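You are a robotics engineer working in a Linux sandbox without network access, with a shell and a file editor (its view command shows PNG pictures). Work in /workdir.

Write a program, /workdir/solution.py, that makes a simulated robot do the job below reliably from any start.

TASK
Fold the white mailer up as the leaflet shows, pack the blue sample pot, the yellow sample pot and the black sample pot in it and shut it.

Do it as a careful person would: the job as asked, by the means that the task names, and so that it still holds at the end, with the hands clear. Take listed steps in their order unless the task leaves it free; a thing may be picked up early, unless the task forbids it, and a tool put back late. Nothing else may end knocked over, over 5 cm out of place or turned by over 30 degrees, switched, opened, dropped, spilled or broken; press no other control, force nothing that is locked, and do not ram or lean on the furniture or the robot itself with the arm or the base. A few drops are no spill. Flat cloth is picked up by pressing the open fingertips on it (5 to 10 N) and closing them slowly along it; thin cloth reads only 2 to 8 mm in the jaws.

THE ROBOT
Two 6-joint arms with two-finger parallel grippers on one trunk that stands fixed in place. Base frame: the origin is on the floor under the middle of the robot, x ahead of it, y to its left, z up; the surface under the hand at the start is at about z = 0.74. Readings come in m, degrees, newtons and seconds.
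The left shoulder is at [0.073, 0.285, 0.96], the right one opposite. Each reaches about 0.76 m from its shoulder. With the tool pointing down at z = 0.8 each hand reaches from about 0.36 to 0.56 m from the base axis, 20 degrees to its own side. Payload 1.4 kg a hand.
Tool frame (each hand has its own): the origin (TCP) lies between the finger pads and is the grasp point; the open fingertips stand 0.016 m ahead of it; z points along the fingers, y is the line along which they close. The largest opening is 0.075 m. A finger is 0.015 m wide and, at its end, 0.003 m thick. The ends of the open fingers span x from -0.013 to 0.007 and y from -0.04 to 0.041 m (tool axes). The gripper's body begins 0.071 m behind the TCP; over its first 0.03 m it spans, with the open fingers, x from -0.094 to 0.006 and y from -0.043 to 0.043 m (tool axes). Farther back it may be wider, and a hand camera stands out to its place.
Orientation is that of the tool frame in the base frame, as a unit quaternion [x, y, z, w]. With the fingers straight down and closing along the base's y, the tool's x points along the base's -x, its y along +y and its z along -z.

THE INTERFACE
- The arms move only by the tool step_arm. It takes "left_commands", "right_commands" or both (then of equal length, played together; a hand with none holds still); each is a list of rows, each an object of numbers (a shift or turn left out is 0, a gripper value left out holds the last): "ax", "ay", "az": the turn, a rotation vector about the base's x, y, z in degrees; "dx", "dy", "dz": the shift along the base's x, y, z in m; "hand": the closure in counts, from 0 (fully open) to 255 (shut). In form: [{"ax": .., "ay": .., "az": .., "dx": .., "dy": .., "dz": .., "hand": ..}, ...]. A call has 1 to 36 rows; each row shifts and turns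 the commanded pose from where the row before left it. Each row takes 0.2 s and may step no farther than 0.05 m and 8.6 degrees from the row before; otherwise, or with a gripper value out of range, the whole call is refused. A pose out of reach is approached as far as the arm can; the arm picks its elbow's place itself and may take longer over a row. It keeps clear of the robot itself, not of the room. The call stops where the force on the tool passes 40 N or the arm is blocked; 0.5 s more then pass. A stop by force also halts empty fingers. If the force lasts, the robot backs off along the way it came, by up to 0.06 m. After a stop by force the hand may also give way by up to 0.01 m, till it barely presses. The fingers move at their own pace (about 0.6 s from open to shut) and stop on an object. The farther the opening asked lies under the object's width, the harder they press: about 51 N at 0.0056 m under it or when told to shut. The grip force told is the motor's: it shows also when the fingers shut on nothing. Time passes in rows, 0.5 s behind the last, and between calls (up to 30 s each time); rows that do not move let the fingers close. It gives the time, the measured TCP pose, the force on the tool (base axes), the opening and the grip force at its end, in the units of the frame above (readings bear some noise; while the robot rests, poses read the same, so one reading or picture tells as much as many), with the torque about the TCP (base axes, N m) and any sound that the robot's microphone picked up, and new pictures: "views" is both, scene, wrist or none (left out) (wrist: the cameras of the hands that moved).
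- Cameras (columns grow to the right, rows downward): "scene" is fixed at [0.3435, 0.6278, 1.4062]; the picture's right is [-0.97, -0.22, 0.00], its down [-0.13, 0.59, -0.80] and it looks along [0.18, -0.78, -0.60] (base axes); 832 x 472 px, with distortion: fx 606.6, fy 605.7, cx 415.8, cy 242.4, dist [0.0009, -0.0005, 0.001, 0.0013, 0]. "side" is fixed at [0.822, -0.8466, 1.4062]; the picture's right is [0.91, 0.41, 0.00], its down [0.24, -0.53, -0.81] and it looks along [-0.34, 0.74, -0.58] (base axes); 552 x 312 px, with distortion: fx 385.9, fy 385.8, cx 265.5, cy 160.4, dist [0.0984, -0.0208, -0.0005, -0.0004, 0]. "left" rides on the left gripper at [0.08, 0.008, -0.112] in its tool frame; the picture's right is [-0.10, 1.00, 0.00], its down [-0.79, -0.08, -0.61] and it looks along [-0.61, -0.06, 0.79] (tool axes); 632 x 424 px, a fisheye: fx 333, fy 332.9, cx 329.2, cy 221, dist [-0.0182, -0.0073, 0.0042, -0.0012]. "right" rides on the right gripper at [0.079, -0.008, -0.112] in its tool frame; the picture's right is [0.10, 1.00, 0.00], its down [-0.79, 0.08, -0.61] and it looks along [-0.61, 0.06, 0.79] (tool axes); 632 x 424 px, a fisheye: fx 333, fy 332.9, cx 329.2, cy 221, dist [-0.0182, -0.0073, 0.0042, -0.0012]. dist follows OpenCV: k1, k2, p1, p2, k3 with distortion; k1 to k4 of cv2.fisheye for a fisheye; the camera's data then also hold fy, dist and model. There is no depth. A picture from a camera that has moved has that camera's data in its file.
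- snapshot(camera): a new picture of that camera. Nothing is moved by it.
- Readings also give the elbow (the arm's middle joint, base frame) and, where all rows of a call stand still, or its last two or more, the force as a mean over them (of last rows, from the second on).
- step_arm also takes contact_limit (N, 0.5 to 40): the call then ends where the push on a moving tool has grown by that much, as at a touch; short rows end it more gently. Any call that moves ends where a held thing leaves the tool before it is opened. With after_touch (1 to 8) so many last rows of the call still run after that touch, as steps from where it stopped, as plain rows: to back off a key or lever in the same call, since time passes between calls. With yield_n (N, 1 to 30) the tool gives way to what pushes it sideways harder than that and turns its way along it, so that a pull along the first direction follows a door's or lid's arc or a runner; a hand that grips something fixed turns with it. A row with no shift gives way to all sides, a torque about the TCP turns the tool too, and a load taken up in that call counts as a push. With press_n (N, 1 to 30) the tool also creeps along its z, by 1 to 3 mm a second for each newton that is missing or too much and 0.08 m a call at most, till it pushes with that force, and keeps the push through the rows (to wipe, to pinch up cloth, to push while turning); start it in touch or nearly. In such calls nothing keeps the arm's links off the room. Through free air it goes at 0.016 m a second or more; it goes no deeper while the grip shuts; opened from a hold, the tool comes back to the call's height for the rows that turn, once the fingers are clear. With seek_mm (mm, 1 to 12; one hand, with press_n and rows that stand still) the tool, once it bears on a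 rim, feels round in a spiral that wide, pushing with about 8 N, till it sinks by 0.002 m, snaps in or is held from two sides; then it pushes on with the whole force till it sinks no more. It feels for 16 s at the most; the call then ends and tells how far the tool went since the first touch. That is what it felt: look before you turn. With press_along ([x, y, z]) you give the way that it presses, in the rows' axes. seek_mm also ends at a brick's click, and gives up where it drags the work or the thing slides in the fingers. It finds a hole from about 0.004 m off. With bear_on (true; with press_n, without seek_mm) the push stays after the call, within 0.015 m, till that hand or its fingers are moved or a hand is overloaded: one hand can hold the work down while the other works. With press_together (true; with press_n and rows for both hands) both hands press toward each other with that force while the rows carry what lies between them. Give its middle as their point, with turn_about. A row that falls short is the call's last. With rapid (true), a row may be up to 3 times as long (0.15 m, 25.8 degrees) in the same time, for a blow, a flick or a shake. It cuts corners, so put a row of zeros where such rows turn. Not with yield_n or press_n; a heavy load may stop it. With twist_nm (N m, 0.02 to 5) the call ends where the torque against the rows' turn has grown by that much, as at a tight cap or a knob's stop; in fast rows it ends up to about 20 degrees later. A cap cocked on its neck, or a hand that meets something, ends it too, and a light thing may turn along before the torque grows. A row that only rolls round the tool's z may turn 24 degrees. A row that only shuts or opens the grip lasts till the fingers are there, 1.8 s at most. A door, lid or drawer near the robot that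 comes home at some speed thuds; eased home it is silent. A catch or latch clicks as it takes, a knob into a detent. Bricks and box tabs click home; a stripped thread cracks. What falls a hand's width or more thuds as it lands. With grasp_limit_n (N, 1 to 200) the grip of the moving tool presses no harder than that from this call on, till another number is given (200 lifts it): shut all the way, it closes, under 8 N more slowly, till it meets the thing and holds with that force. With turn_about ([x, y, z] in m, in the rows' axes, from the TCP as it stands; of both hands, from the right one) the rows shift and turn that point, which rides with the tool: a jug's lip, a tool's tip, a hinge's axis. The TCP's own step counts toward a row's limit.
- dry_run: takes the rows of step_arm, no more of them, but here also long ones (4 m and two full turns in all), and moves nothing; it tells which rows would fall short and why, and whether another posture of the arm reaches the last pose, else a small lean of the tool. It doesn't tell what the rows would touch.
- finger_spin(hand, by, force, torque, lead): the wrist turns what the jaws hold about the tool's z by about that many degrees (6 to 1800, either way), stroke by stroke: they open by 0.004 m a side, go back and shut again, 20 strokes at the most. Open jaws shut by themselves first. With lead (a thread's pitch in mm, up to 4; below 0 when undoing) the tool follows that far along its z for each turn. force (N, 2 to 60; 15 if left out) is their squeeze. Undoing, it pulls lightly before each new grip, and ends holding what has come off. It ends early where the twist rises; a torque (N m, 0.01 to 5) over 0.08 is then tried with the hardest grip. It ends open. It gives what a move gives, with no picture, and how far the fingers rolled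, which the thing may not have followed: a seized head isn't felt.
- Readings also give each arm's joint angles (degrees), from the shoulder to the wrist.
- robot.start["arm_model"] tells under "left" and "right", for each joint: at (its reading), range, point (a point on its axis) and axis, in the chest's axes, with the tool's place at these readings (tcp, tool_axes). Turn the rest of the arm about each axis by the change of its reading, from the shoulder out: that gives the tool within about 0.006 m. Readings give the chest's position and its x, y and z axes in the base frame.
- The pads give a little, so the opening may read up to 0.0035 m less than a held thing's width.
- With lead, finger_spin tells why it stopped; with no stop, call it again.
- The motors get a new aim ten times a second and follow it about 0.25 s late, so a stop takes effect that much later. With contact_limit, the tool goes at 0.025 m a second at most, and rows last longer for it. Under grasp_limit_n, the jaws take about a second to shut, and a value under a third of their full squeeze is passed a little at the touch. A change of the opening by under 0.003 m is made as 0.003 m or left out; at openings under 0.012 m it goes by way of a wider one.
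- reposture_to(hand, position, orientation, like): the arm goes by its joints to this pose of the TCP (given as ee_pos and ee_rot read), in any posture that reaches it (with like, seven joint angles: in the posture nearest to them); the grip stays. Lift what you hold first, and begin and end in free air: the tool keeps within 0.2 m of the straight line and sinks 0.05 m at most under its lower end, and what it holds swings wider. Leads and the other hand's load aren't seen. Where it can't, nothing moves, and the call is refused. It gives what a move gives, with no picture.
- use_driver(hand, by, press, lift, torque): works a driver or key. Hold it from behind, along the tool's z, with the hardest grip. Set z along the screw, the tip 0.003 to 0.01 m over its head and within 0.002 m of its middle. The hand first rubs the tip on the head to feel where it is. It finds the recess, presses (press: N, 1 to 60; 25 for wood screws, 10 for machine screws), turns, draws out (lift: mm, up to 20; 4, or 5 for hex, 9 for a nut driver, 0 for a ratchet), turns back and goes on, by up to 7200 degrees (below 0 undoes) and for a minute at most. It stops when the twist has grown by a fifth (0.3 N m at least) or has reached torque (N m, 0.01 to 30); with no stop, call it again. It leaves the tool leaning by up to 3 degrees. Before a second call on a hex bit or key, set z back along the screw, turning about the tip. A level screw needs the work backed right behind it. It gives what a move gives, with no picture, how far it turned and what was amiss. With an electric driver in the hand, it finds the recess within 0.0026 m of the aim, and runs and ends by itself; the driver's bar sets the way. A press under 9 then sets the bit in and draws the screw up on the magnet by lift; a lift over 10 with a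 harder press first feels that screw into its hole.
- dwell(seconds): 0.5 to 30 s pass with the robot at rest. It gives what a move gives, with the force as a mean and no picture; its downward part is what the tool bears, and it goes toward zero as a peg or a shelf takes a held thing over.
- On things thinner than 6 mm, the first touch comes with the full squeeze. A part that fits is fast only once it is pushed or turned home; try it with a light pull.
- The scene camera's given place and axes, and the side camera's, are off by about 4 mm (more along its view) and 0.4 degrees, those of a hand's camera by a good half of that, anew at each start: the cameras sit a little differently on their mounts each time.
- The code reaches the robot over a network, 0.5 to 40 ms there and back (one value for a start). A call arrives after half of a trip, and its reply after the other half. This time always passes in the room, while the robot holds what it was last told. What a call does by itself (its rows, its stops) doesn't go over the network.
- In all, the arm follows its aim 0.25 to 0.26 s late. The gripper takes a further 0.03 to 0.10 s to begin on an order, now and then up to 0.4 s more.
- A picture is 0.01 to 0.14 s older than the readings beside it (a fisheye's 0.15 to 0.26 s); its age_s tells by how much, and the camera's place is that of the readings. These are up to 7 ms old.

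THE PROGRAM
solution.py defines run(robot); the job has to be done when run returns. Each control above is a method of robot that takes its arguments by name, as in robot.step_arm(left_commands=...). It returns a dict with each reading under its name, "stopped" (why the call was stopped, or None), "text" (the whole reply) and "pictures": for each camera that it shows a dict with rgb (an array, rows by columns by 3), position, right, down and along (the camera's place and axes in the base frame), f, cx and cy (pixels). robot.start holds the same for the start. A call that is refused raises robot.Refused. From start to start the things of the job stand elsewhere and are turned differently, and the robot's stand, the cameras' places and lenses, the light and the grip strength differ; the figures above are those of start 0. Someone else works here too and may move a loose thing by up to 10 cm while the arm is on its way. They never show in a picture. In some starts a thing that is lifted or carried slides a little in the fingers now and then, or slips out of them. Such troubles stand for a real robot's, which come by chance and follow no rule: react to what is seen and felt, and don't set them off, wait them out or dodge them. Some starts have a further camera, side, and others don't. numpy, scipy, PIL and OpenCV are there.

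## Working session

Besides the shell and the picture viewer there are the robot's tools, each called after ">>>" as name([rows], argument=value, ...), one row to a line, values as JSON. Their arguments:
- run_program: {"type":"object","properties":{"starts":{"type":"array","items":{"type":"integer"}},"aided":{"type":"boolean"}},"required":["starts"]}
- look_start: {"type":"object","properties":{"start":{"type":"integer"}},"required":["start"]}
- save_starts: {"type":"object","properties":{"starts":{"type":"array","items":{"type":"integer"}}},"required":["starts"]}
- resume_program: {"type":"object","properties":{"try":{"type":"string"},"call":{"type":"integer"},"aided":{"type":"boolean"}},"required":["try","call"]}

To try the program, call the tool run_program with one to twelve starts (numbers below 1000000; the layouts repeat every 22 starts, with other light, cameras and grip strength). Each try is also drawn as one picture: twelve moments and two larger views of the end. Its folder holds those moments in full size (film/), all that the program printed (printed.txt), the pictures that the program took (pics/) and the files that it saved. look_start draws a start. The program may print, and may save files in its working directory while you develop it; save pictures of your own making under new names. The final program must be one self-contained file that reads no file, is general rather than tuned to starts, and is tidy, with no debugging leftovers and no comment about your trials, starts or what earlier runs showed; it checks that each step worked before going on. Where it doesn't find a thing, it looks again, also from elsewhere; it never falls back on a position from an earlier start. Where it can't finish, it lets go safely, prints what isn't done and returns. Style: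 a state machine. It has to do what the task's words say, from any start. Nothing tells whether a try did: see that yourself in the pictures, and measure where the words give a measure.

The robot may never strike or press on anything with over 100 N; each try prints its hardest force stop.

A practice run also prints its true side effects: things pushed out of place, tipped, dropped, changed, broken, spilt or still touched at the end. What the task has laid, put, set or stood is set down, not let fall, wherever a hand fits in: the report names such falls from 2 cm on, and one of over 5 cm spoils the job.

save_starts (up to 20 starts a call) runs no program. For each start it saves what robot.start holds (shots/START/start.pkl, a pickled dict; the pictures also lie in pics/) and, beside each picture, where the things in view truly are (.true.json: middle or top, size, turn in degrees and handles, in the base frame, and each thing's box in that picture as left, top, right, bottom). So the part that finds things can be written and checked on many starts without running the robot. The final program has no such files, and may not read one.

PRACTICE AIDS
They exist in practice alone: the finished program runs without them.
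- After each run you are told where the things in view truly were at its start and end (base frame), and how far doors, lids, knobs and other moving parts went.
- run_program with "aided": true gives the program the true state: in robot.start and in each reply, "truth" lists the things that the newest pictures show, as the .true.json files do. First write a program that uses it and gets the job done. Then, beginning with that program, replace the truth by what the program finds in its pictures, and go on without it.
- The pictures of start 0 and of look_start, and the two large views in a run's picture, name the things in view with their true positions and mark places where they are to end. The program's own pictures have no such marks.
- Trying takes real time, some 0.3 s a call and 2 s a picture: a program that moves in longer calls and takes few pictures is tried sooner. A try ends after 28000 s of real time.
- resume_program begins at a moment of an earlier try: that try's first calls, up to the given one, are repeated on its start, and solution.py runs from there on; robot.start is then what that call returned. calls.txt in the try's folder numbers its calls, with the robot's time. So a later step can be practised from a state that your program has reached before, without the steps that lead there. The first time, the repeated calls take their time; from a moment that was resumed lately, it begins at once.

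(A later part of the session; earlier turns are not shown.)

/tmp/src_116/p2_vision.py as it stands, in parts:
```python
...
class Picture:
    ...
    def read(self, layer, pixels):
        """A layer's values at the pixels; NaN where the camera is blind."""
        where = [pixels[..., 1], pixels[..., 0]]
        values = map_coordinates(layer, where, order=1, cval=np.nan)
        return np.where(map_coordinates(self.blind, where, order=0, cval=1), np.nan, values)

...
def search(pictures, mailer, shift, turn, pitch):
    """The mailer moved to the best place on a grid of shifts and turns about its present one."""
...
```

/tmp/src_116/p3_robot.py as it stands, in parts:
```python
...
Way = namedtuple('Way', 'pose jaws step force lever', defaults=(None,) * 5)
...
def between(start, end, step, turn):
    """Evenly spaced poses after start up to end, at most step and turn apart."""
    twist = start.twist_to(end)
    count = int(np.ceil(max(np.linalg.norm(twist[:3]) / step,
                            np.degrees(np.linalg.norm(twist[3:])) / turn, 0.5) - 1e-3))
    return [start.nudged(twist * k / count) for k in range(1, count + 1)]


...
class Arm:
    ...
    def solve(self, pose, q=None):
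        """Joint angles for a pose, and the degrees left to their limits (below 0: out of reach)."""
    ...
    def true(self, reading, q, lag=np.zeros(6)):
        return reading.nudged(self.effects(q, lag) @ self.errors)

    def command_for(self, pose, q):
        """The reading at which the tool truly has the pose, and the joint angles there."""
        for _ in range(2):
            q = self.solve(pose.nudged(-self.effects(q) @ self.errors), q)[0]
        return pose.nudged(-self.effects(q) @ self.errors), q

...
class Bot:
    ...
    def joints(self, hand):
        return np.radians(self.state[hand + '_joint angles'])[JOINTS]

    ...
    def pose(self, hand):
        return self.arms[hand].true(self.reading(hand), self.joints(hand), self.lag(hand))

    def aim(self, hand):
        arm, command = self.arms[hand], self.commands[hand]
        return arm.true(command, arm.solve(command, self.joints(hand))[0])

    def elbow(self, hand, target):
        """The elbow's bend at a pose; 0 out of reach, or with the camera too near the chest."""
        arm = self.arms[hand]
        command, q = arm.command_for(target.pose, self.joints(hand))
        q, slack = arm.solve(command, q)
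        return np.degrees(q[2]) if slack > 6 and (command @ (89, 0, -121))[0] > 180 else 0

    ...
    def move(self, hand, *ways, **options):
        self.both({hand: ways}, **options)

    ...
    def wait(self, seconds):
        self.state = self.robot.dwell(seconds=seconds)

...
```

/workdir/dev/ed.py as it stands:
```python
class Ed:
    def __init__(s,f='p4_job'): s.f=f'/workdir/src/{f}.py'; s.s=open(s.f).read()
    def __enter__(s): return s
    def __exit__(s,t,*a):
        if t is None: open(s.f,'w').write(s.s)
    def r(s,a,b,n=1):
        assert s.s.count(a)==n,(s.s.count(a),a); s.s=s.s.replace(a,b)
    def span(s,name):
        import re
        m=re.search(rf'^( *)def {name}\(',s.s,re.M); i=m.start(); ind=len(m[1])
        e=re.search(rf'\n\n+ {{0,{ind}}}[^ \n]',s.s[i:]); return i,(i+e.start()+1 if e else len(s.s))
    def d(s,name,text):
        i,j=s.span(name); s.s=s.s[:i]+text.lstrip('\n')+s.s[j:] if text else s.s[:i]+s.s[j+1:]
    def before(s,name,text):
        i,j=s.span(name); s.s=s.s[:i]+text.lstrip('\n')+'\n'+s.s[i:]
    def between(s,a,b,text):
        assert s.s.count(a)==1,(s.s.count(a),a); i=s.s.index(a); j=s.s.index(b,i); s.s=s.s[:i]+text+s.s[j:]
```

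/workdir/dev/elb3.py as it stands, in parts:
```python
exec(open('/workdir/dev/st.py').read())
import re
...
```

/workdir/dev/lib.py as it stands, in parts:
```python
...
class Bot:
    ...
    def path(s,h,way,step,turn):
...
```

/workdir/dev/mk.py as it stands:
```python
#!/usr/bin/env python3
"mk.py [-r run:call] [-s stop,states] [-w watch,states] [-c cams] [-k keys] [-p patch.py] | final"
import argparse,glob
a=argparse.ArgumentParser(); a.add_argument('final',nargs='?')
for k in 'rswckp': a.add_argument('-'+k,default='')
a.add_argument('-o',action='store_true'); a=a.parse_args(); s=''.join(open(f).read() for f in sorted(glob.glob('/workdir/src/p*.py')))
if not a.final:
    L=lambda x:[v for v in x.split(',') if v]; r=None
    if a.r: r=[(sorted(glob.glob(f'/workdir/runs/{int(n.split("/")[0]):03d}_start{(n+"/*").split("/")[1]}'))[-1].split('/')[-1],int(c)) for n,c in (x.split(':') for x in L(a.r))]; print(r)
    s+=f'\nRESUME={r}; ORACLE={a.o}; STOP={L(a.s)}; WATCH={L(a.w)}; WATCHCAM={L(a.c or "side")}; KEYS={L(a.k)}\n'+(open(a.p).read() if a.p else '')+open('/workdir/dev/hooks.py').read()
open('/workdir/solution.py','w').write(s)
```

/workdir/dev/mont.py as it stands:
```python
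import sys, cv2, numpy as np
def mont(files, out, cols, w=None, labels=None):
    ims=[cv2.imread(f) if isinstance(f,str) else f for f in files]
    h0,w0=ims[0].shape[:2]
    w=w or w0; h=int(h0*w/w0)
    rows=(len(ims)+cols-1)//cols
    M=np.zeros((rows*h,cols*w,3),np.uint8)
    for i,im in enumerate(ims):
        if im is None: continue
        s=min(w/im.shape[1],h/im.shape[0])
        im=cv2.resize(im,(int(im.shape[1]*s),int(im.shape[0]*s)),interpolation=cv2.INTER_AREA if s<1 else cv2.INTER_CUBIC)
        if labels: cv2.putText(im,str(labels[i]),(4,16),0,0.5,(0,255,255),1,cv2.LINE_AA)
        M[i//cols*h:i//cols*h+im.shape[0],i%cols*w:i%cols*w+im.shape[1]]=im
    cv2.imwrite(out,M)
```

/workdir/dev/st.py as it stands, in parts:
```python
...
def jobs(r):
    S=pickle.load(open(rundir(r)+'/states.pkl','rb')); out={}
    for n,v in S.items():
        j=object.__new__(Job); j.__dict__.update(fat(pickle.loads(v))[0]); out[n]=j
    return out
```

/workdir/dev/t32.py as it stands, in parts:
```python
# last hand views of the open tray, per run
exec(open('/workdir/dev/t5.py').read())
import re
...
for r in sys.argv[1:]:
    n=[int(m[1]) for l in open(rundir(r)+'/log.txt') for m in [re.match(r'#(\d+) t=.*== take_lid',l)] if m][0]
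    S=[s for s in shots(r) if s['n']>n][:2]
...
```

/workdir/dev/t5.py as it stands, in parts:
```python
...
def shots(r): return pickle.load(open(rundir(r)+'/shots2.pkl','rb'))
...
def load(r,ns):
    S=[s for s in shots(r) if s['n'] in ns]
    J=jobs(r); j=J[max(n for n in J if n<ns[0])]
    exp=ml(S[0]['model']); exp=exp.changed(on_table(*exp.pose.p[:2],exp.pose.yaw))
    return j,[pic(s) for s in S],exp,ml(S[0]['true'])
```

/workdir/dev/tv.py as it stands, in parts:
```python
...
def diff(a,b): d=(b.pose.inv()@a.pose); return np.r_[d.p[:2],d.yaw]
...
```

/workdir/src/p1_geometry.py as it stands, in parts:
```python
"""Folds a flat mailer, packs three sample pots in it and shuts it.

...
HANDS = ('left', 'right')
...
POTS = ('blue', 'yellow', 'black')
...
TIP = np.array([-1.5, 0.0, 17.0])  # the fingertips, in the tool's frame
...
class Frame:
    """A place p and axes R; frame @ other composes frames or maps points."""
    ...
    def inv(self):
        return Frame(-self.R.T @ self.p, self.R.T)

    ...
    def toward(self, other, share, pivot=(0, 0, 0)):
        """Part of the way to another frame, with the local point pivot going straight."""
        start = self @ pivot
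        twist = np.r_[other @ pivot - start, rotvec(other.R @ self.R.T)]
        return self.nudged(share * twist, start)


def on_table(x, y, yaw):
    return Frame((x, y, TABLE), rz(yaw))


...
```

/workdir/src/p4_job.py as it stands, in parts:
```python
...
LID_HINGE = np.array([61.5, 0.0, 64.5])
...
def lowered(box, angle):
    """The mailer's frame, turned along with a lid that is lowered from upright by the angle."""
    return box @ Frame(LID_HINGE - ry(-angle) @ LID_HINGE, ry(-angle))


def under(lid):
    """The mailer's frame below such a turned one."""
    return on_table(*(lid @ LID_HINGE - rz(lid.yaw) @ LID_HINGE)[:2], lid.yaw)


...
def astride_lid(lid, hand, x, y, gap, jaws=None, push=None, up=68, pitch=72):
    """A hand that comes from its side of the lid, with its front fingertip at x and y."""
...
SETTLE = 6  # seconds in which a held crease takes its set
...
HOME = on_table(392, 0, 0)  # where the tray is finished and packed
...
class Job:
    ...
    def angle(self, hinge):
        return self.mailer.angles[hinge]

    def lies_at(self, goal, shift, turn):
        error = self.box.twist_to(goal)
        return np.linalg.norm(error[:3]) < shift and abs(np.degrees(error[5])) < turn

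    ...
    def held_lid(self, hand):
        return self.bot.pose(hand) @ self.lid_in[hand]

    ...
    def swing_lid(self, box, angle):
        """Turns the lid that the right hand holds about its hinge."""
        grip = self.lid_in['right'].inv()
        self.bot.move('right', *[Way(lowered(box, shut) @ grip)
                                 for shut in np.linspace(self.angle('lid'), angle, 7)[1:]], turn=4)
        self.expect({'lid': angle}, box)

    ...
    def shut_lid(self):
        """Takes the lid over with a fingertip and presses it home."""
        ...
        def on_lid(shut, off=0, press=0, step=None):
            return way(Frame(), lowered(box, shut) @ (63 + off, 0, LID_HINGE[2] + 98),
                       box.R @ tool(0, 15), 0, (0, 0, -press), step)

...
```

```bash
cd /workdir && for r in runs/1{00,02,03,05,14,15,16}_start*; do echo -n "$(basename $r) "; grep -A6 '== check ' $r/log.txt | grep ' look ' | sed 's/.*sup/sup/; s/err\[[^]]*\]//' | tr '\n' '|'; grep -A8 '== tuck_in' $r/log.txt | grep -c SHORT; done | cut -c1-150
```

```text
100_start53 sup 0.83  l 91/91 lW 84/103 rW 71/103 riw 92/98|1
100_start54 sup 0.75  l 84/91 lW 84/103 lwt 87/81 rW 84/103 riw 93/98|sup 0.74  l 85/91 lW 102/103 lwt 87/81 rW 84/103 riw 93/98|0
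100_start55 sup 0.77  l 83/91 lW 84/103 liw 92/99 rW 84/103 riw 93/99|sup 0.80  l 90/91 lW 99/103 liw 92/99 rW 71/103 riw 93/99|0
100_start56 0
100_start57 sup 0.73  l 85/91 lW 84/103 liw 94/99 rW 84/103|sup 0.77  l 90/91 lW 84/103 lwt 85/80 liw 94/99 rW 70/103|0
100_start58 sup 0.86  l 91/91 lW 84/103 rW 84/103|0
100_start59 sup 0.74  l 85/91 lW 74/103 lwt 86/80 rW 84/103 riw 93/98|sup 0.75  l 85/91 lW 74/103 lwt 86/80 rW 102/103 riw 93/98|0
100_start60 sup 0.84  l 91/91 lW 84/103 lwt 85/80 liw 94/100 rW 71/103 riw 93/99|0
100_start61 sup 0.71  l 84/91 tf 83/89 lW 84/103 liw 94/99 rW 84/103|sup 0.70  l 84/91 tf 83/88 lW 84/103 liw 94/99 rW 81/103|0
100_start63 sup 0.79  l 91/91 lW 84/103 rW 72/103|0
100_start64 sup 0.78  l 84/91 lW 102/103 lwt 86/80 rW 84/103 riw 93/99|sup 0.80  l 90/91 lW 102/103 lwt 86/80 rW 71/103 riw 93/99|0
100_start65 sup 0.78  l 84/91 lW 84/103 liw 92/98 rW 81/103|sup 0.82  l 90/91 lW 102/103 liw 92/98 rW 99/103|0
102_start56 sup 0.80  l 91/91 lW 99/103 lwt 87/82 rW 72/103|0
102_start66 sup 0.87  l 91/91 lW 84/103 lwt 86/80 liw 94/100 rW 84/103 riw 93/98|0
102_start67 sup 0.84  l 91/91 lW 99/103 rW 72/103 riw 92/98|0
102_start68 sup 0.79  l 84/91 lW 81/103 lwt 85/80 liw 93/99 rW 84/103|sup 0.74  l 84/91 lW 81/103 lwt 85/80 liw 93/99 rW 7/103|0
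102_start69 0
102_start70 sup 0.83  l 91/91 lW 84/103 liw 92/98 rW 84/103|0
102_start71 sup 0.84  l 91/91 lW 84/103 rW 84/103 riw 93/100|0
102_start72 sup 0.75  l 85/91 tf 82/88 lW 102/103 rW 84/103 rwt 85/80 riw 93/99|sup 0.82  l 91/91 lW 84/103 rW 102/103 rwt 85/80 riw 93/99|0
102_start73 sup 0.89  l 91/91 lW 84/103 rW 84/103 riw 93/99|0
102_start74 sup 0.83  l 91/91 lW 99/103 rW 71/103 riw 93/99|0
102_start75 sup 0.83  l 91/91 lW 84/103 rW 84/103 riw 93/99|0
102_start84 sup 0.84  l 91/91 lW 99/103 liw 93/99 rW 71/103 riw 93/99|0
103_start69 sup 0.77  l 91/91 lW 73/103 lwt 87/80 rW 84/103 riw 93/99|0
103_start76 sup 0.84  l 91/91 lW 99/103 liw 92/98 rW 72/103 riw 93/99|0
103_start77 sup 0.77  l 90/91 lW 102/103 rW 71/103 riw 93/99|0
103_start78 0
103_start79 sup 0.80  l 91/91 lW 72/103 lwt 87/80 rW 84/103|0
103_start80 sup 0.83  l 91/91 lW 96/103 liw 93/98 rW 71/103 riw 93/100|0
103_start81 sup 0.85  l 91/91 lW 84/103 liw 93/99 rW 84/103|0
103_start82 sup 0.83  l 91/91 lW 99/103 liw 93/100 rW 70/103 riw 93/99|0
103_start83 sup 0.80  l 91/91 lW 84/103 rW 71/103 riw 93/99|0
103_start85 sup 0.83  l 91/91 lW 99/103 rW 72/103 riw 93/98|0
103_start86 sup 0.77  l 91/91 lW 102/103 lwt 87/81 rW 84/103 riw 93/98|0
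103_start87 sup 0.79  l 91/91 lW 84/103 rW 71/103|1
105_start87 sup 0.83  l 90/91 lW 84/103 lwt 86/81 rW 84/103|0
105_start88 sup 0.88  l 85/91 lW 84/103 liw 93/99 rW 84/103 riw 92/98|sup 0.88  l 85/91 lW 84/103 liw 93/99 rW 84/103 riw 92/98|0
105_start89 sup 0.83  l 91/91 lW 99/103 lwt 86/81 rW 72/103 riw 93/98|0
105_start90 sup 0.74  l 85/91 lW 102/103 lwt 86/80 rW 84/103|sup 0.74  l 85/91 tf 83/88 lW 84/103 lwt 86/80 rW 84/103|0
105_start91 sup 0.85  l 91/91 lW 84/103 liw 92/98 rW 84/103 riw 93/99|0
105_start92 sup 0.71  l 84/91 lW 84/103 rW 84/103 riw 92/98|sup 0.71  l 84/91 lW 84/103 rW 84/103 riw 92/98|0
105_start93 sup 0.82  l 91/91 lW 99/103 liw 93/99 rW 71/103 riw 93/99|0
105_start94 sup 0.76  l 85/91 tf 82/89 lW 102/103 lwt 86/80 rW 81/103 riw 93/98|sup 0.81  l 91/91 lW 84/103 lwt 86/80 rW 71/103 riw 93/98|0
105_start95 sup 0.77  l 91/91 lW 84/103 lwt 86/80 liw 94/99 rW 84/103 riw 93/99|0
105_start96 sup 0.84  l 91/91 lW 84/103 rW 84/103 riw 93/98|0
105_start97 0
105_start98 sup 0.82  l 91/91 lW 99/103 lwt 85/79 liw 93/100 rW 72/103 riw 93/99|0
114_start100 sup 0.85  l 91/91 lW 84/103 liw 93/98 rW 84/103 riw 92/99|0
114_start101 sup 0.84  l 91/91 lW 84/103 liw 93/98 rW 84/103 riw 92/98|0
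114_start102 0
114_start103 sup 0.86  l 91/91 lW 99/103 liw 93/99 rW 72/103 riw 92/99|0
114_start104 sup 0.84  l 91/91 lW 99/103 liw 92/100 rW 71/103 riw 93/98|0
114_start105 0
114_start106 sup 0.84  l 91/91 lW 96/103 liw 92/99 rW 72/103|0
114_start107 0
114_start108 sup 0.80  l 84/91 lW 84/103 lwt 86/80 rW 84/103|sup 0.82  l 91/91 lW 102/103 lwt 86/80 rW 71/103|0
114_start109 sup 0.82  l 90/91 lW 84/103 lwt 86/80 rW 70/103 riw 93/98|0
114_start119 sup 0.83  l 91/91 lW 84/103 rW 84/103 riw 93/98|0
114_start99 sup 0.75  l 84/91 lW 84/103 rW 81/103 rwt 85/79 riw 93/101|sup 0.76  l 84/91 lW 84/103 rW 99/103 rwt 85/79 riw 93/101|0
115_start102 sup 0.76  l 91/91 lW 84/103 lwt 90/81 rW 72/103 riw 93/98|0
115_start105 sup 0.80  l 91/91 lW 84/103 lwt 86/80 rW 71/103|0
115_start107 sup 0.83  l 91/91 lW 84/103 rW 84/103 riw 93/100|0
115_start110 sup 0.81  l 84/91 lW 84/103 lwt 87/80 rW 84/103|sup 0.84  l 91/91 lW 84/103 lwt 87/80 rW 72/103|0
115_start111 sup 0.80  l 91/91 lW 84/103 lwt 85/80 liw 94/99 rW 84/103 riw 93/98|0
115_start112 sup 0.82  l 91/91 lW 99/103 rW 71/103 riw 93/98|0
115_start113 sup 0.79  l 90/91 lW 102/103 rW 84/103 riw 93/99|0
115_start114 sup 0.70  l 84/91 lW 102/103 lwt 87/81 rW 84/103 riw 93/98|sup 0.71  l 84/91 lW 84/103 lwt 87/81 rW 84/103 riw 93/98|0
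115_start115 sup 0.87  l 91/91 lW 84/103 lwt 86/80 liw 94/99 rW 84/103 riw 93/99|0
115_start116 sup 0.81  l 84/91 lW 84/103 lwt 85/80 liw 94/99 rW 81/103 riw 93/98|sup 0.83  l 91/91 lW 102/103 lwt 85/80 liw 94/99 rW 71/103 riw 93/98|
115_start117 sup 0.86  l 91/91 lW 84/103 lwt 86/80 liw 94/99 rW 71/103 riw 93/98|0
115_start118 sup 0.86  l 91/91 lW 99/103 liw 92/100 rW 84/103|0
116_start120 sup 0.81  l 84/91 lW 84/103 liw 92/98 rW 84/103 riw 92/99|sup 0.81  l 91/91 lW 102/103 liw 92/98 rW 71/103 riw 92/99|0
116_start121 sup 0.74  l 84/91 lW 102/103 lwt 86/80 rW 81/103 riw 93/99|sup 0.73  l 84/91 tf 83/88 lW 76/103 lwt 86/80 rW 81/103 rwt 85/80 riw 93/99|0
116_start122 sup 0.83  l 91/91 lW 84/103 rW 84/103 riw 93/99|0
116_start123 sup 0.75  l 85/91 tf 83/88 lW 84/103 rW 84/103 riw 92/98|sup 0.76  l 85/91 lW 102/103 rW 81/103 riw 93/98|0
116_start124 sup 0.81  l 91/91 lW 96/103 lwt 87/82 rW 72/103 riw 93/99|0
116_start125 sup 0.81  l 91/91 lW 96/103 lwt 86/80 rW 72/103|0
116_start126 sup 0.78  l 91/91 lW 84/103 lwt 86/80 rW 71/103|0
116_start127 sup 0.84  l 91/91 lW 99/103 liw 93/100 rW 71/103|0
116_start128 sup 0.81  l 84/91 lW 84/103 liw 92/100 rW 84/103|sup 0.81  l 84/91 lW 84/103 liw 92/100 rW 81/103|0
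116_start129 sup 0.86  l 91/91 lW 84/103 liw 93/98 rW 84/103 riw 92/99|0
116_start130 sup 0.82  l 91/91 lW 99/103 liw 92/98 rW 71/103|0
116_start131 sup 0.86  l 84/91 lW 84/103 lwt 85/80 liw 94/100 rW 84/103 riw 93/99|sup 0.87  l 90/91 lW 84/103 lwt 85/80 liw 94/100 rW 84/103 riw 93/99
```

```bash
cd /workdir && cat dev/st.py | head -30; cat > dev/elb4.py <<'E'
exec(open('/workdir/dev/st.py').read())
import re
H=[]
out=[]
for d in sorted(glob.glob('/workdir/runs/1[01][0-9]_start*/log.txt')):
    d=d[:-8]
    r=d.split('/')[-1].replace('_start','/')
    log=open(d+'/log.txt').read()
    if int(r[:3]) not in (100,102,103,105,114,115,116): continue
    for part in re.findall(r'== shut_lid.*?== check',log,re.S):
        z=[(int(m[3]),int(m[1])) for m in re.finditer(r'#\d+ l\((-?\d+) (-?\d+) (-?\d+)\)',part)]
        H.append(min(z))
    m=re.search(r'#(\d+) t=\S+ real=\S+ == tuck_in',log)
    if not m: continue
    j=jobs(r)[int(m[1])]; a=j.bot.arms['right']; grip=j.lid_in['right'].inv()
    box=on_table(440,50,12); l0=j.angle('lid')
    def run(path):
        q=j.bot.joints('right'); Q=[q]; sl=[]; cam=[]
        P=[j.bot.aim('right')]
        for b,ang in path: P+=between(P[-1],lowered(b,ang)@grip,12,4)
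        for p in P[1:]:
            c,q=a.command_for(p,q); q,s=a.solve(c,q); Q.append(q); sl.append(s); cam.append((c@(89,0,-121))[0])
        Q=np.degrees(Q)
        return [round(x) for x in (Q[:,2].min(),abs(Q[:,4]).min(),abs(np.diff(Q,axis=0)).max(),min(sl),min(cam))]
    T=lambda s:j.box.toward(box,s); A=lambda s:l0+(58-l0)*s
    S=np.linspace(0,1,7)[1:]
    row=[run([(T(s),l0) for s in S]+[(box,A(s)) for s in S]),
         run([(T(s),A(s)) for s in S]),
         run([(T(0),A(s)) for s in S]+[(T(s),58) for s in S]),
         run([(T(0),A(s/2)) for s in S]+[(T(s),A(.5+s/2)) for s in S]),
         ]
    out.append((row,r,j.box.p[:2].round(),round(j.box.yaw),round(l0)))
out.sort(key=lambda o:o[0][0])
for o in out[:8]+out[-3:]: print(*o)
R=np.array([o[0] for o in out]); print(len(R)); print(R.min(0)); print(np.median(R,0)); print(R.max(0))
H=np.array(H); print(len(H),np.percentile(H[:,0],[0,5,50,95,100]),np.percentile(H[:,1],[0,5,50,95,100]))
E
python3 dev/elb4.py
```

```text
import sys,pickle,glob,numpy as np
exec(''.join(open(f).read() for f in sorted(glob.glob('/workdir/src/p*.py'))))
np.set_printoptions(precision=1,suppress=True,linewidth=200)
def fat(o):
    if type(o) is dict and '__c' in o: x=object.__new__(globals()[o['__c']]); x.__dict__.update(fat(o['d'])); return x
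    if type(o) is dict: return {k:fat(v) for k,v in o.items()}
    if type(o) in(list,tuple): return type(o)(map(fat,o))
    return o
def rundir(r):
    n,_,s=r.partition('/'); return sorted(glob.glob(f'/workdir/runs/{int(n):03d}_start{s or "*"}'))[-1]
def jobs(r):
    S=pickle.load(open(rundir(r)+'/states.pkl','rb')); out={}
    for n,v in S.items():
        j=object.__new__(Job); j.__dict__.update(fat(pickle.loads(v))[0]); out[n]=j
    return out
[[13, 16, 24, -90, 467], [97, 18, 4, 16, 463], [97, 18, 6, 16, 441], [97, 18, 4, 16, 446]] 100/53 [381.  -5.] -1 1
[[14, 19, 17, -90, 477], [104, 23, 3, 21, 473], [104, 23, 8, 12, 452], [104, 23, 5, 21, 458]] 103/87 [407.  19.] -6 0
[[27, 19, 16, 17, 464], [107, 23, 3, 21, 459], [107, 23, 5, 8, 443], [107, 23, 5, 21, 447]] 105/87 [385.   0.] -3 1
[[29, 17, 15, 9, 463], [97, 18, 4, 16, 459], [97, 18, 6, 16, 437], [97, 18, 4, 16, 443]] 102/75 [386.  -8.] 1 1
[[32, 17, 14, 15, 460], [108, 22, 3, 21, 456], [108, 22, 6, 12, 437], [108, 22, 5, 20, 444]] 105/95 [395.  -3.] -4 1
[[34, 21, 13, 15, 464], [99, 21, 4, 19, 459], [99, 21, 7, 18, 436], [99, 21, 4, 19, 443]] 102/56 [375. -14.] 2 0
[[35, 16, 12, 12, 475], [99, 18, 4, 16, 471], [99, 18, 6, 16, 450], [99, 17, 7, 15, 458]] 114/108 [390.  -4.] 0 0
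[[36, 20, 16, 14, 412], [124, 25, 3, 23, 406], [124, 25, 5, -1, 377], [124, 25, 4, 23, 387]] 100/65 [379.  13.] -12 1
[[67, 15, 7, 13, 442], [120, 19, 4, 18, 437], [120, 19, 6, -9, 407], [120, 19, 6, 18, 420]] 116/120 [386.  -3.] -3 1
[[70, 16, 6, 14, 445], [118, 20, 4, 18, 441], [118, 20, 6, -8, 410], [118, 20, 6, 18, 423]] 103/76 [394.   2.] -2 0
[[71, 19, 6, 17, 455], [113, 21, 4, 20, 451], [113, 21, 6, 1, 421], [113, 21, 4, 20, 435]] 102/66 [394. -16.] 0 1
77
[[ 13  15   6 -90 404]
 [ 94  16   3  14 398]
 [ 94  16   5 -90 369]
 [ 94  16   3  14 381]]
[[ 49.  18.   9.  16. 457.]
 [110.  21.   4.  19. 453.]
 [110.  21.   6.   6. 426.]
 [110.  21.   4.  19. 437.]]
[[ 71  22  24  19 487]
 [129  26   6  24 483]
 [129  26   8  20 453]
 [129  26   7  24 467]]
100 [57. 58. 60. 62. 62.] [-48. -46. -39. -36. -34.]
```

```bash
cd /workdir && sed -n 1,40p dev/t5.py; cat > dev/t33.py <<'E'
exec(open('/workdir/dev/t5.py').read())
import re
out={c:[] for c in POTS}; end={c:[] for c in POTS}
for d in sorted(glob.glob('/workdir/runs/1[01][0-9]_start*/log.txt')):
    r=d.split('/')[-2].replace('_start','/')
    if int(r[:3]) not in (100,102,103,105,114,115,116): continue
    L=open(d).read()
    m=re.search(r'#(\d+) t=.*== take_lid',L)
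    if not m: continue
    S=[s for s in shots(r) if s['n']>int(m[1])]
    for s,o in ((S[1],out),(S[-1],end)):
        B=Frame(s['true'][0],s['true'][1]).inv()
        for c in POTS: o[c].append([*(B@(1000*np.array(s['pots'][c+' sample pot'])))[:2],float(r.replace('/','.'))])
for o in (out,end):
  for c in POTS:
    a=np.array(o[c]); print(c,len(a),'x',np.percentile(a[:,0],[0,5,25,50,75,95,100]).round(1),'y',np.percentile(a[:,1],[0,5,50,95,100]).round(1))
a=np.array(out['black']); print(a[np.argsort(a[:,0])[:8]].round(3).tolist())
E
python3 dev/t33.py; grep -o '"size[^]]*]' -m3 -r shots/0/pics/*scene.true.json | head; python3 -c "
import json,glob
for t in json.load(open(glob.glob('/workdir/shots/0/pics/*scene.true.json')[0])):
    if 'pot' in str(t): print(t)
" | head -5
```

```text
import sys,time
exec(open('/workdir/dev/st.py').read())
import pickle
def shots(r): return pickle.load(open(rundir(r)+'/shots2.pkl','rb'))
def pic(s):
    L=dict(s['lens'],rgb=cv2.imdecode(s['lens']['rgb'],1)); return Picture(L,Frame(*s['pose']),s['pivot'],s['spread'],s['obstacles'])
def ml(t): return t and Mailer(Frame(t[0],t[1]),t[2])
def ab(n): return ''.join(w[0] for w in n.split())
def desc(m,t=None):
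    s=f'({m.pose.p[0]:.0f} {m.pose.p[1]:.0f} {m.pose.yaw:.0f}) '
    return s+' '.join(f'{ab(n)} {m.angles[n]:.0f}'+(f'/{t.angles[n]:.0f}' if t else '') for n in HINGES if (abs(m.angles[n]-t.angles[n])>6 if t else abs(m.angles[n])>3))
sys.path.insert(0,'/workdir/dev')
from mont import mont
def overlay(p,m,reach=2):
    im=p.lens['rgb'][...,::-1].copy()
    P,pan,g,f=p.measure(m,reach)
    for q,x in zip(p.project(P),f): cv2.circle(im,tuple((q*16).astype(int)),16,(0,255,0) if abs(x)<1.5 else (0,0,255),-1,cv2.LINE_AA,4)
    return im
def load(r,ns):
    S=[s for s in shots(r) if s['n'] in ns]
    J=jobs(r); j=J[max(n for n in J if n<ns[0])]
    exp=ml(S[0]['model']); exp=exp.changed(on_table(*exp.pose.p[:2],exp.pose.yaw))
    return j,[pic(s) for s in S],exp,ml(S[0]['true'])
blue 78 x [13.3 15.3 17.9 20.  22.4 25.5 30.5] y [24.5 25.8 28.6 31.7 33.2]
yellow 78 x [10.7 14.9 16.4 19.1 22.5 25.5 28.9] y [-35.6 -30.9 -27.7 -25.1 -23.5]
black 78 x [-27.9 -26.  -24.1 -22.2 -21.  -18.2 190.3] y [-474.4   -3.6   -1.1    1.9    2.9]
blue 78 x [11.7 13.3 16.1 18.5 20.7 24.5 29.4] y [25.7 26.5 28.9 31.8 34. ]
yellow 78 x [ 9.5 12.2 15.4 17.6 20.9 25.  26.6] y [-35.6 -31.  -28.  -25.3 -23.7]
black 78 x [-32.  -29.6 -27.2 -25.3 -23.7 -21.1  24.5] y [-534.9   -4.7   -0.9    2.1    2.9]
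[[-27.936, -3.543, 115.118], [-27.165, -0.194, 115.112], [-26.146, -1.179, 114.101], [-26.113, -1.758, 103.83], [-26.018, 0.198, 105.95], [-26.013, 0.564, 102.73], [-25.957, -1.801, 115.115], [-25.952, -1.872, 116.127]]
"size": [0.186, 0.123, 0.003]
"size": [0.043, 0.043, 0.024]
"size": [0.142, 0.096]
"size": [0.043, 0.043, 0.024]
"size": [0.043, 0.043, 0.024]
```

```bash
cd /workdir && cat >> dev/t33.py <<'E'
a=np.array(out['black']); print(a[np.argsort(-a[:,0])[:2]].round(3).tolist())
E
python3 dev/t33.py | tail -1; cat > dev/elb5.py <<'E'
exec(open('/workdir/dev/st.py').read())
import re
J=[]
for d in sorted(glob.glob('/workdir/runs/11[456]_start*/log.txt'))+glob.glob('/workdir/runs/100_start53/log.txt')+glob.glob('/workdir/runs/103_start87/log.txt'):
    r=d.split('/')[-2].replace('_start','/')
    m=re.search(r'#(\d+) t=\S+ real=\S+ == take_lid',open(d).read())
    if m: J.append(jobs(r)[int(m[1])])
print(np.percentile([[*j.box.p[:2],j.box.yaw] for j in J],[0,5,50,95,100],axis=0))
def el(j,b): return [j.bot.elbow(h,astride_lid(b,h,46.5,64,30)) for h in HANDS]
print('own',np.percentile([el(j,j.box) for j in J],[0,5,50,100],axis=0).T)
for p in [(392,0,0),(380,0,0),(410,0,0),(435,0,0),(392,40,0),(392,-40,0),(392,0,14),(392,0,-14),(392,0,8),(410,20,8),(420,30,14),(355,0,0)]:
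    print(p,*np.percentile([el(j,on_table(*p)) for j in J],[0,10,50],axis=0).T.round())
E
python3 dev/elb5.py
```

```text
[[190.277, -474.431, 103.87], [-13.492, -141.05, 103.78]]
[[381.4 -12.7  -7.8]
 [383.7  -8.1  -2.8]
 [394.1   2.5   0.6]
 [398.3  18.    5.2]
 [401.8  19.2   6.1]]
own [[ 83.   93.8 107.7 119.1]
 [ 91.3  92.9 103.3 119.6]]
(392, 0, 0) [ 97. 102. 107.] [ 95. 103. 107.]
(380, 0, 0) [101. 106. 111.] [ 99. 107. 111.]
(410, 0, 0) [ 91.  95. 102.] [ 88.  97. 101.]
(435, 0, 0) [81. 86. 93.] [78. 88. 92.]
(392, 40, 0) [ 93.  97. 103.] [ 97. 105. 108.]
(392, -40, 0) [ 98. 103. 108.] [ 90.  98. 103.]
(392, 0, 14) [122. 126. 130.] [ 0. 64. 71.]
(392, 0, -14) [53. 62. 71.] [120. 127. 130.]
(392, 0, 8) [112. 117. 121.] [72. 83. 88.]
(410, 20, 8) [106. 111. 116.] [66. 78. 83.]
(420, 30, 14) [113. 117. 122.] [ 0. 50. 59.]
(355, 0, 0) [109. 113. 119.] [107. 114. 118.]
```

```bash
cd /workdir && python3 - <<'E'
import sys; sys.path.insert(0,'dev')
from ed import Ed
with Ed('p4_job') as e:
    e.r('''        """Turns the lid that the right hand holds about its hinge."""
        grip = self.lid_in['right'].inv()
        self.bot.move('right', *[Way(lowered(box, shut) @ grip)
                                 for shut in np.linspace(self.angle('lid'), angle, 7)[1:]], turn=4)
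''','''        """Turns the lid that the right hand holds to the angle, and tows the tray along to box."""
        grip, start, was = self.lid_in['right'].inv(), under(self.held_lid('right')), self.angle('lid')
        self.bot.move('right', *[
            Way(lowered(start.toward(box, share), was + (angle - was) * share) @ grip)
            for share in np.linspace(0, 1, 7)[1:]], step=12, turn=4)
'''.replace('''        grip, start, was = self.lid_in['right'].inv(), under(self.held_lid('right')), self.angle('lid')
''','''        grip = self.lid_in['right'].inv()
        start, was = under(self.held_lid('right')), self.angle('lid')
'''))
    e.r("self.swing_lid(under(self.held_lid('right')), 0)","self.swing_lid(HOME, 0)")
    e.r('''        self.bot.move('right', *[Way(lowered(self.box.toward(box, share), self.angle('lid')) @ grip)
                                 for share in (0.33, 0.67, 1)], step=12)
''','')
    e.r("not self.lies_at(HOME, 45, 15)","not self.lies_at(HOME, 45, 10)")
    e.r("{'blue': (22, 29, 4, 42), 'yellow': (22, -29, -4, 42), 'black': (-20, 0, 0, 20)}","{'blue': (24, 29, 4, 42), 'yellow': (24, -29, -4, 42), 'black': (-18, 0, 0, 20)}")
    e.r('''        self.bot.wait(SETTLE)
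        self.bot.move('left', on_lid(90), on_lid(90, 20)''','''        self.bot.wait(SETTLE)
        self.lid_went_home = (box.inv() @ self.bot.pose('left') @ TIP)[2] < LID_HINGE[2] + 5
        self.bot.move('left', on_lid(90), on_lid(90, 20)''')
    e.r("return 'done' if self.angle('lid') > enough else 'shut_lid'","return 'done' if self.lid_went_home and self.angle('lid') > enough else 'shut_lid'")
    e.r('''        self.first = self.hand = 'right'
        self.holding''','''        self.first = self.hand = 'right'
        self.lid_went_home = False
        self.holding''')
E
diff /tmp/src_116/p4_job.py src/p4_job.py; grep -n '== check_wings\|== tuck_in' runs/{100_start53,103_start87,105_start87,102_start75,100_start65}/log.txt
```

```text
97c97
< BERTHS = {'blue': (22, 29, 4, 42), 'yellow': (22, -29, -4, 42), 'black': (-20, 0, 0, 20)}
---
> BERTHS = {'blue': (24, 29, 4, 42), 'yellow': (24, -29, -4, 42), 'black': (-18, 0, 0, 20)}
127a128
>         self.lid_went_home = False
552c553
<         """Turns the lid that the right hand holds about its hinge."""
---
>         """Turns the lid that the right hand holds to the angle, and tows the tray along to box."""
554,555c555,558
<         self.bot.move('right', *[Way(lowered(box, shut) @ grip)
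<                                  for shut in np.linspace(self.angle('lid'), angle, 7)[1:]], turn=4)
---
>         start, was = under(self.held_lid('right')), self.angle('lid')
>         self.bot.move('right', *[
>             Way(lowered(start.toward(box, share), was + (angle - was) * share) @ grip)
>             for share in np.linspace(0, 1, 7)[1:]], step=12, turn=4)
941c944
<         if self.angle('lid') < 15 and not self.lies_at(HOME, 45, 15):
---
>         if self.angle('lid') < 15 and not self.lies_at(HOME, 45, 10):
975c978
<         self.swing_lid(under(self.held_lid('right')), 0)
---
>         self.swing_lid(HOME, 0)
1013,1014d1015
<         self.bot.move('right', *[Way(lowered(self.box.toward(box, share), self.angle('lid')) @ grip)
<                                  for share in (0.33, 0.67, 1)], step=12)
1045a1047
>         self.lid_went_home = (box.inv() @ self.bot.pose('left') @ TIP)[2] < LID_HINGE[2] + 5
1061c1063
<         return 'done' if self.angle('lid') > enough else 'shut_lid'
---
>         return 'done' if self.lid_went_home and self.angle('lid') > enough else 'shut_lid'
runs/100_start53/log.txt:403:#455 t=820 real=1147 == check_wings right
runs/100_start53/log.txt:412:#464 t=831 real=1169 == tuck_in right
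runs/103_start87/log.txt:352:#410 t=731 real=1110 == check_wings right
runs/103_start87/log.txt:360:#418 t=745 real=1136 == tuck_in right
runs/105_start87/log.txt:366:#421 t=754 real=1046 == check_wings right
runs/105_start87/log.txt:375:#430 t=774 real=1085 == tuck_in right
runs/102_start75/log.txt:359:#408 t=739 real=1302 == check_wings right
runs/102_start75/log.txt:367:#416 t=749 real=1329 == tuck_in right
runs/100_start65/log.txt:356:#410 t=742 real=1103 == check_wings right
runs/100_start65/log.txt:365:#419 t=762 real=1145 == tuck_in right
```

```bash
cd /workdir && python3 dev/mk.py -w tuck_in,shut_lid -c scene -k l,tf,lW,rW && python3 -m py_compile solution.py
```

```text
(no output)
```

>>> run_program(starts=[141,53,87,75,65,144,145,146,147,148,149,150], aided=true)

```text
start 141: the program ran to its end; ended at 899 s after 490 calls; force stops 0; side effects: none; picture: runs/120_start141/film.png
truly, at the start (base frame, m): white mailer middle [0.367, -0.077, 0.741], turned -57.0 degrees; blue sample pot middle [0.37, 0.309, 0.752], turned -81.0 degrees; white mailer inside top [0.37, -0.074, 0.743], turned -57.0 degrees; yellow sample pot middle [0.583, -0.261, 0.752], turned -25.0 degrees; black sample pot middle [0.548, -0.378, 0.752], turned 2.0 degrees; white mailer left wall top middle [0.279, 0.057, 0.741], turned to 0.0 degrees (shut 90.0, open 0.0); white mailer left outer wall middle [0.298, 0.028, 0.741], turned to 0.0 degrees (shut 90.0, open 0.0); white mailer left inner wall middle [0.26, 0.086, 0.741], turned to 0.0 degrees (shut 90.0, open 0.0); white mailer left front ear middle [0.226, -0.029, 0.741], turned to -0.0 degrees (shut 90.0, open 0.0); white mailer left back ear middle [0.379, 0.072, 0.741], turned to 0.0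 degrees (shut 90.0, open 0.0); white mailer right front ear middle [0.355, -0.225, 0.741], turned to -0.0 degrees (shut 90.0, open 0.0); white mailer front wall middle [0.29, -0.128, 0.741], turned to 0.0 degrees (shut 90.0, open 0.0); white mailer back wall middle [0.445, -0.025, 0.741], turned to -0.0 degrees (shut 90.0, open 0.0); white mailer right outer wall middle [0.436, -0.181, 0.741], turned to 0.0 degrees (shut 90.0, open 0.0); white mailer right wall top middle [0.455, -0.21, 0.741], turned to 0.0 degrees (shut 90.0, open 0.0); white mailer left lid wing middle [0.464, 0.113, 0.741], turned to 0.0 degrees (shut 90.0, open 0.0)
truly, at the end (base frame, m): white mailer middle [0.451, 0.044, 0.741], turned -81.0 degrees; blue sample pot middle [0.461, 0.075, 0.755], turned -74.0 degrees; white mailer inside top [0.455, 0.044, 0.743], turned -81.0 degrees; yellow sample pot middle [0.467, 0.016, 0.755], turned -23.0 degrees; black sample pot middle [0.42, 0.037, 0.755], turned 21.0 degrees; white mailer left wall top middle [0.437, 0.133, 0.805], turned to 80.2 degrees (shut 90.0, open 0.0); white mailer left front ear middle [0.403, 0.127, 0.772], turned to 89.5 degrees (shut 90.0, open 0.0); white mailer left outer wall middle [0.437, 0.136, 0.773], turned to 89.6 degrees (shut 90.0, open 0.0); white mailer left inner wall middle [0.438, 0.129, 0.775], turned to 99.0 degrees (shut 90.0, open 0.0); white mailer left lid wing middle [0.439, 0.119, 0.779], turned to 103.2 degrees (shut 90.0, open 0.0); white mailer left back ear middle [0.47, 0.138, 0.771], turned to 89.6 degrees (shut 90.0, open 0.0); white mailer lid middle [0.451, 0.044, 0.802], turned to 91.0 degrees (shut 90.0, open 0.0); white mailer front wall middle [0.39, 0.034, 0.773], turned to 89.2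 degrees (shut 90.0, open 0.0); white mailer tuck flap middle [0.393, 0.035, 0.772], turned to 88.6 degrees (shut 90.0, open 0.0); white mailer right wall top middle [0.465, -0.046, 0.805], turned to 81.1 degrees (shut 90.0, open 0.0); white mailer right outer wall middle [0.465, -0.049, 0.773], turned to 89.6 degrees (shut 90.0, open 0.0)
truly, parts that move: white mailer left wall top turns from 90 (shut) to 0 (open) degrees: 0 at the start, 0 to 98.2 on the way, 80.2 at the end; white mailer left outer wall turns from 90 (shut) to 0 (open) degrees: 0 at the start, 0 to 90.4 on the way, 89.6 at the end; white mailer left inner wall turns from 90 (shut) to 0 (open) degrees: 0 at the start, 0 to 105.1 on the way, 99 at the end; white mailer left front ear turns from 90 (shut) to 0 (open) degrees: -0 at the start, -20.9 to 150.1 on the way, 89.5 at the end; white mailer left back ear turns from 90 (shut) to 0 (open) degrees: 0 at the start, 0 to 153.1 on the way, 89.6 at the end; white mailer right front ear turns from 90 (shut) to 0 (open) degrees: -0 at the start, -20.9 to 150 on the way, 89.5 at the end; white mailer front wall turns from 90 (shut) to 0 (open) degrees: 0 at the start, 0 to 145.6 on the way, 89.2 at the end; white mailer back wall turns from 90 (shut) to 0 (open) degrees: -0 at the start, -0.2 to 91.2 on the way, 91.2 at the end
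DONE #490 t=899 real=1465 end

start 53: the program ran to its end; ended at 850 s after 471 calls; force stops 1, the hardest at 40 N; side effects: none; picture: runs/120_start53/film.png
truly, at the start (base frame, m): white mailer middle [0.367, -0.077, 0.741], turned -57.0 degrees; blue sample pot middle [0.37, 0.309, 0.752], turned -81.0 degrees; white mailer inside top [0.37, -0.074, 0.743], turned -57.0 degrees; yellow sample pot middle [0.583, -0.261, 0.752], turned -25.0 degrees; black sample pot middle [0.548, -0.378, 0.752], turned 2.0 degrees; white mailer left wall top middle [0.279, 0.057, 0.741], turned to 0.0 degrees (shut 90.0, open 0.0); white mailer left outer wall middle [0.298, 0.028, 0.741], turned to 0.0 degrees (shut 90.0, open 0.0); white mailer left inner wall middle [0.26, 0.086, 0.741], turned to 0.0 degrees (shut 90.0, open 0.0); white mailer left front ear middle [0.226, -0.029, 0.741], turned to -0.0 degrees (shut 90.0, open 0.0); white mailer left back ear middle [0.379, 0.072, 0.741], turned to 0.0 degrees (shut 90.0, open 0.0); white mailer front wall middle [0.29, -0.128, 0.741], turned to 0.0 degrees (shut 90.0, open 0.0); white mailer right front ear middle [0.355, -0.225, 0.741], turned to -0.0 degrees (shut 90.0, open 0.0); white mailer back wall middle [0.445, -0.025, 0.741], turned to -0.0 degrees (shut 90.0, open 0.0); white mailer left lid wing middle [0.464, 0.113, 0.741], turned to 0.0 degrees (shut 90.0, open 0.0); white mailer right outer wall middle [0.436, -0.181, 0.741], turned to 0.0 degrees (shut 90.0, open 0.0); white mailer right wall top middle [0.455, -0.21, 0.741], turned to 0.0 degrees (shut 90.0, open 0.0)
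truly, at the end (base frame, m): white mailer middle [0.451, 0.044, 0.741], turned -81.0 degrees; blue sample pot middle [0.461, 0.075, 0.755], turned -72.0 degrees; white mailer inside top [0.455, 0.045, 0.743], turned -81.0 degrees; yellow sample pot middle [0.47, 0.016, 0.755], turned -22.0 degrees; black sample pot middle [0.42, 0.036, 0.755], turned 20.0 degrees; white mailer left wall top middle [0.438, 0.133, 0.805], turned to 81.0 degrees (shut 90.0, open 0.0); white mailer left front ear middle [0.404, 0.128, 0.772], turned to 89.5 degrees (shut 90.0, open 0.0); white mailer left outer wall middle [0.437, 0.137, 0.773], turned to 89.6 degrees (shut 90.0, open 0.0); white mailer left inner wall middle [0.438, 0.13, 0.775], turned to 98.3 degrees (shut 90.0, open 0.0); white mailer left lid wing middle [0.44, 0.12, 0.779], turned to 103.2 degrees (shut 90.0, open 0.0); white mailer left back ear middle [0.471, 0.138, 0.771], turned to 89.6 degrees (shut 90.0, open 0.0); white mailer lid middle [0.451, 0.044, 0.802], turned to 91.0 degrees (shut 90.0, open 0.0); white mailer front wall middle [0.39, 0.035, 0.773], turned to 89.2 degrees (shut 90.0, open 0.0); white mailer tuck flap middle [0.393, 0.035, 0.772], turned to 88.6 degrees (shut 90.0, open 0.0); white mailer right front ear middle [0.431, -0.05, 0.772], turned to 89.5 degrees (shut 90.0, open 0.0); white mailer right wall top middle [0.465, -0.045, 0.805], turned to 80.7 degrees (shut 90.0, open 0.0)
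truly, parts that move: white mailer left wall top turns from 90 (shut) to 0 (open) degrees: 0 at the start, 0 to 98.2 on the way, 81 at the end; white mailer left outer wall turns from 90 (shut) to 0 (open) degrees: 0 at the start, 0 to 90.4 on the way, 89.6 at the end; white mailer left inner wall turns from 90 (shut) to 0 (open) degrees: 0 at the start, 0 to 110.9 on the way, 98.3 at the end; white mailer left front ear turns from 90 (shut) to 0 (open) degrees: -0 at the start, -22.4 to 147.8 on the way, 89.5 at the end; white mailer left back ear turns from 90 (shut) to 0 (open) degrees: 0 at the start, 0 to 153.4 on the way, 89.6 at the end; white mailer front wall turns from 90 (shut) to 0 (open) degrees: 0 at the start, 0 to 146.1 on the way, 89.2 at the end; white mailer right front ear turns from 90 (shut) to 0 (open) degrees: -0 at the start, -22.4 to 149.6 on the way, 89.5 at the end; white mailer back wall turns from 90 (shut) to 0 (open) degrees: -0 at the start, -0.2 to 91.2 on the way, 91.2 at the end
DONE #471 t=850 real=1372 end

start 87: the program ran to its end; ended at 824 s after 464 calls; force stops 0; side effects: none; picture: runs/120_start87/film.png
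truly, at the start (base frame, m): white mailer middle [0.446, -0.058, 0.741], turned 4.0 degrees; blue sample pot middle [0.27, 0.347, 0.752], turned 133.0 degrees; white mailer inside top [0.445, -0.054, 0.743], turned 4.0 degrees; yellow sample pot middle [0.394, -0.329, 0.752], turned -12.0 degrees; black sample pot middle [0.429, -0.26, 0.752], turned -172.0 degrees; white mailer left lid wing middle [0.329, 0.12, 0.741], turned to 0.0 degrees (shut 90.0, open 0.0); white mailer left back ear middle [0.323, 0.026, 0.741], turned to 0.0 degrees (shut 90.0, open 0.0); white mailer left front ear middle [0.334, -0.157, 0.741], turned to -0.0 degrees (shut 90.0, open 0.0); white mailer lid middle [0.434, 0.126, 0.741], turned to -0.0 degrees (shut 90.0, open 0.0); white mailer back wall middle [0.44, 0.035, 0.741], turned to -0.0 degrees (shut 90.0, open 0.0); white mailer front wall middle [0.452, -0.151, 0.741], turned to 0.0 degrees (shut 90.0, open 0.0); white mailer tuck flap middle [0.429, 0.213, 0.741], turned to -0.0 degrees (shut 90.0, open 0.0); white mailer left outer wall middle [0.321, -0.066, 0.741], turned to 0.0 degrees (shut 90.0, open 0.0); white mailer left wall top middle [0.286, -0.068, 0.741], turned to 0.0 degrees (shut 90.0, open 0.0); white mailer left inner wall middle [0.252, -0.07, 0.741], turned to 0.0 degrees (shut 90.0, open 0.0); white mailer right lid wing middle [0.539, 0.134, 0.741], turned to 0.0 degrees (shut 90.0, open 0.0)
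truly, at the end (base frame, m): white mailer middle [0.485, 0.048, 0.741], turned -87.0 degrees; blue sample pot middle [0.504, 0.076, 0.755], turned 90.0 degrees; white mailer inside top [0.489, 0.048, 0.743], turned -87.0 degrees; yellow sample pot middle [0.508, 0.023, 0.755], turned -7.0 degrees; black sample pot middle [0.456, 0.049, 0.755], turned 174.0 degrees; white mailer left wall top middle [0.48, 0.138, 0.805], turned to 80.8 degrees (shut 90.0, open 0.0); white mailer left front ear middle [0.445, 0.136, 0.772], turned to 89.5 degrees (shut 90.0, open 0.0); white mailer left outer wall middle [0.48, 0.141, 0.773], turned to 89.6 degrees (shut 90.0, open 0.0); white mailer left inner wall middle [0.48, 0.134, 0.775], turned to 98.5 degrees (shut 90.0, open 0.0); white mailer left lid wing middle [0.481, 0.124, 0.779], turned to 103.2 degrees (shut 90.0, open 0.0); white mailer left back ear middle [0.513, 0.14, 0.771], turned to 89.6 degrees (shut 90.0, open 0.0); white mailer front wall middle [0.423, 0.044, 0.773], turned to 89.2 degrees (shut 90.0, open 0.0); white mailer tuck flap middle [0.426, 0.045, 0.772], turned to 88.6 degrees (shut 90.0, open 0.0); white mailer lid middle [0.485, 0.048, 0.802], turned to 91.0 degrees (shut 90.0, open 0.0); white mailer right front ear middle [0.456, -0.044, 0.772], turned to 89.5 degrees (shut 90.0, open 0.0); white mailer right wall top middle [0.49, -0.042, 0.805], turned to 80.6 degrees (shut 90.0, open 0.0)
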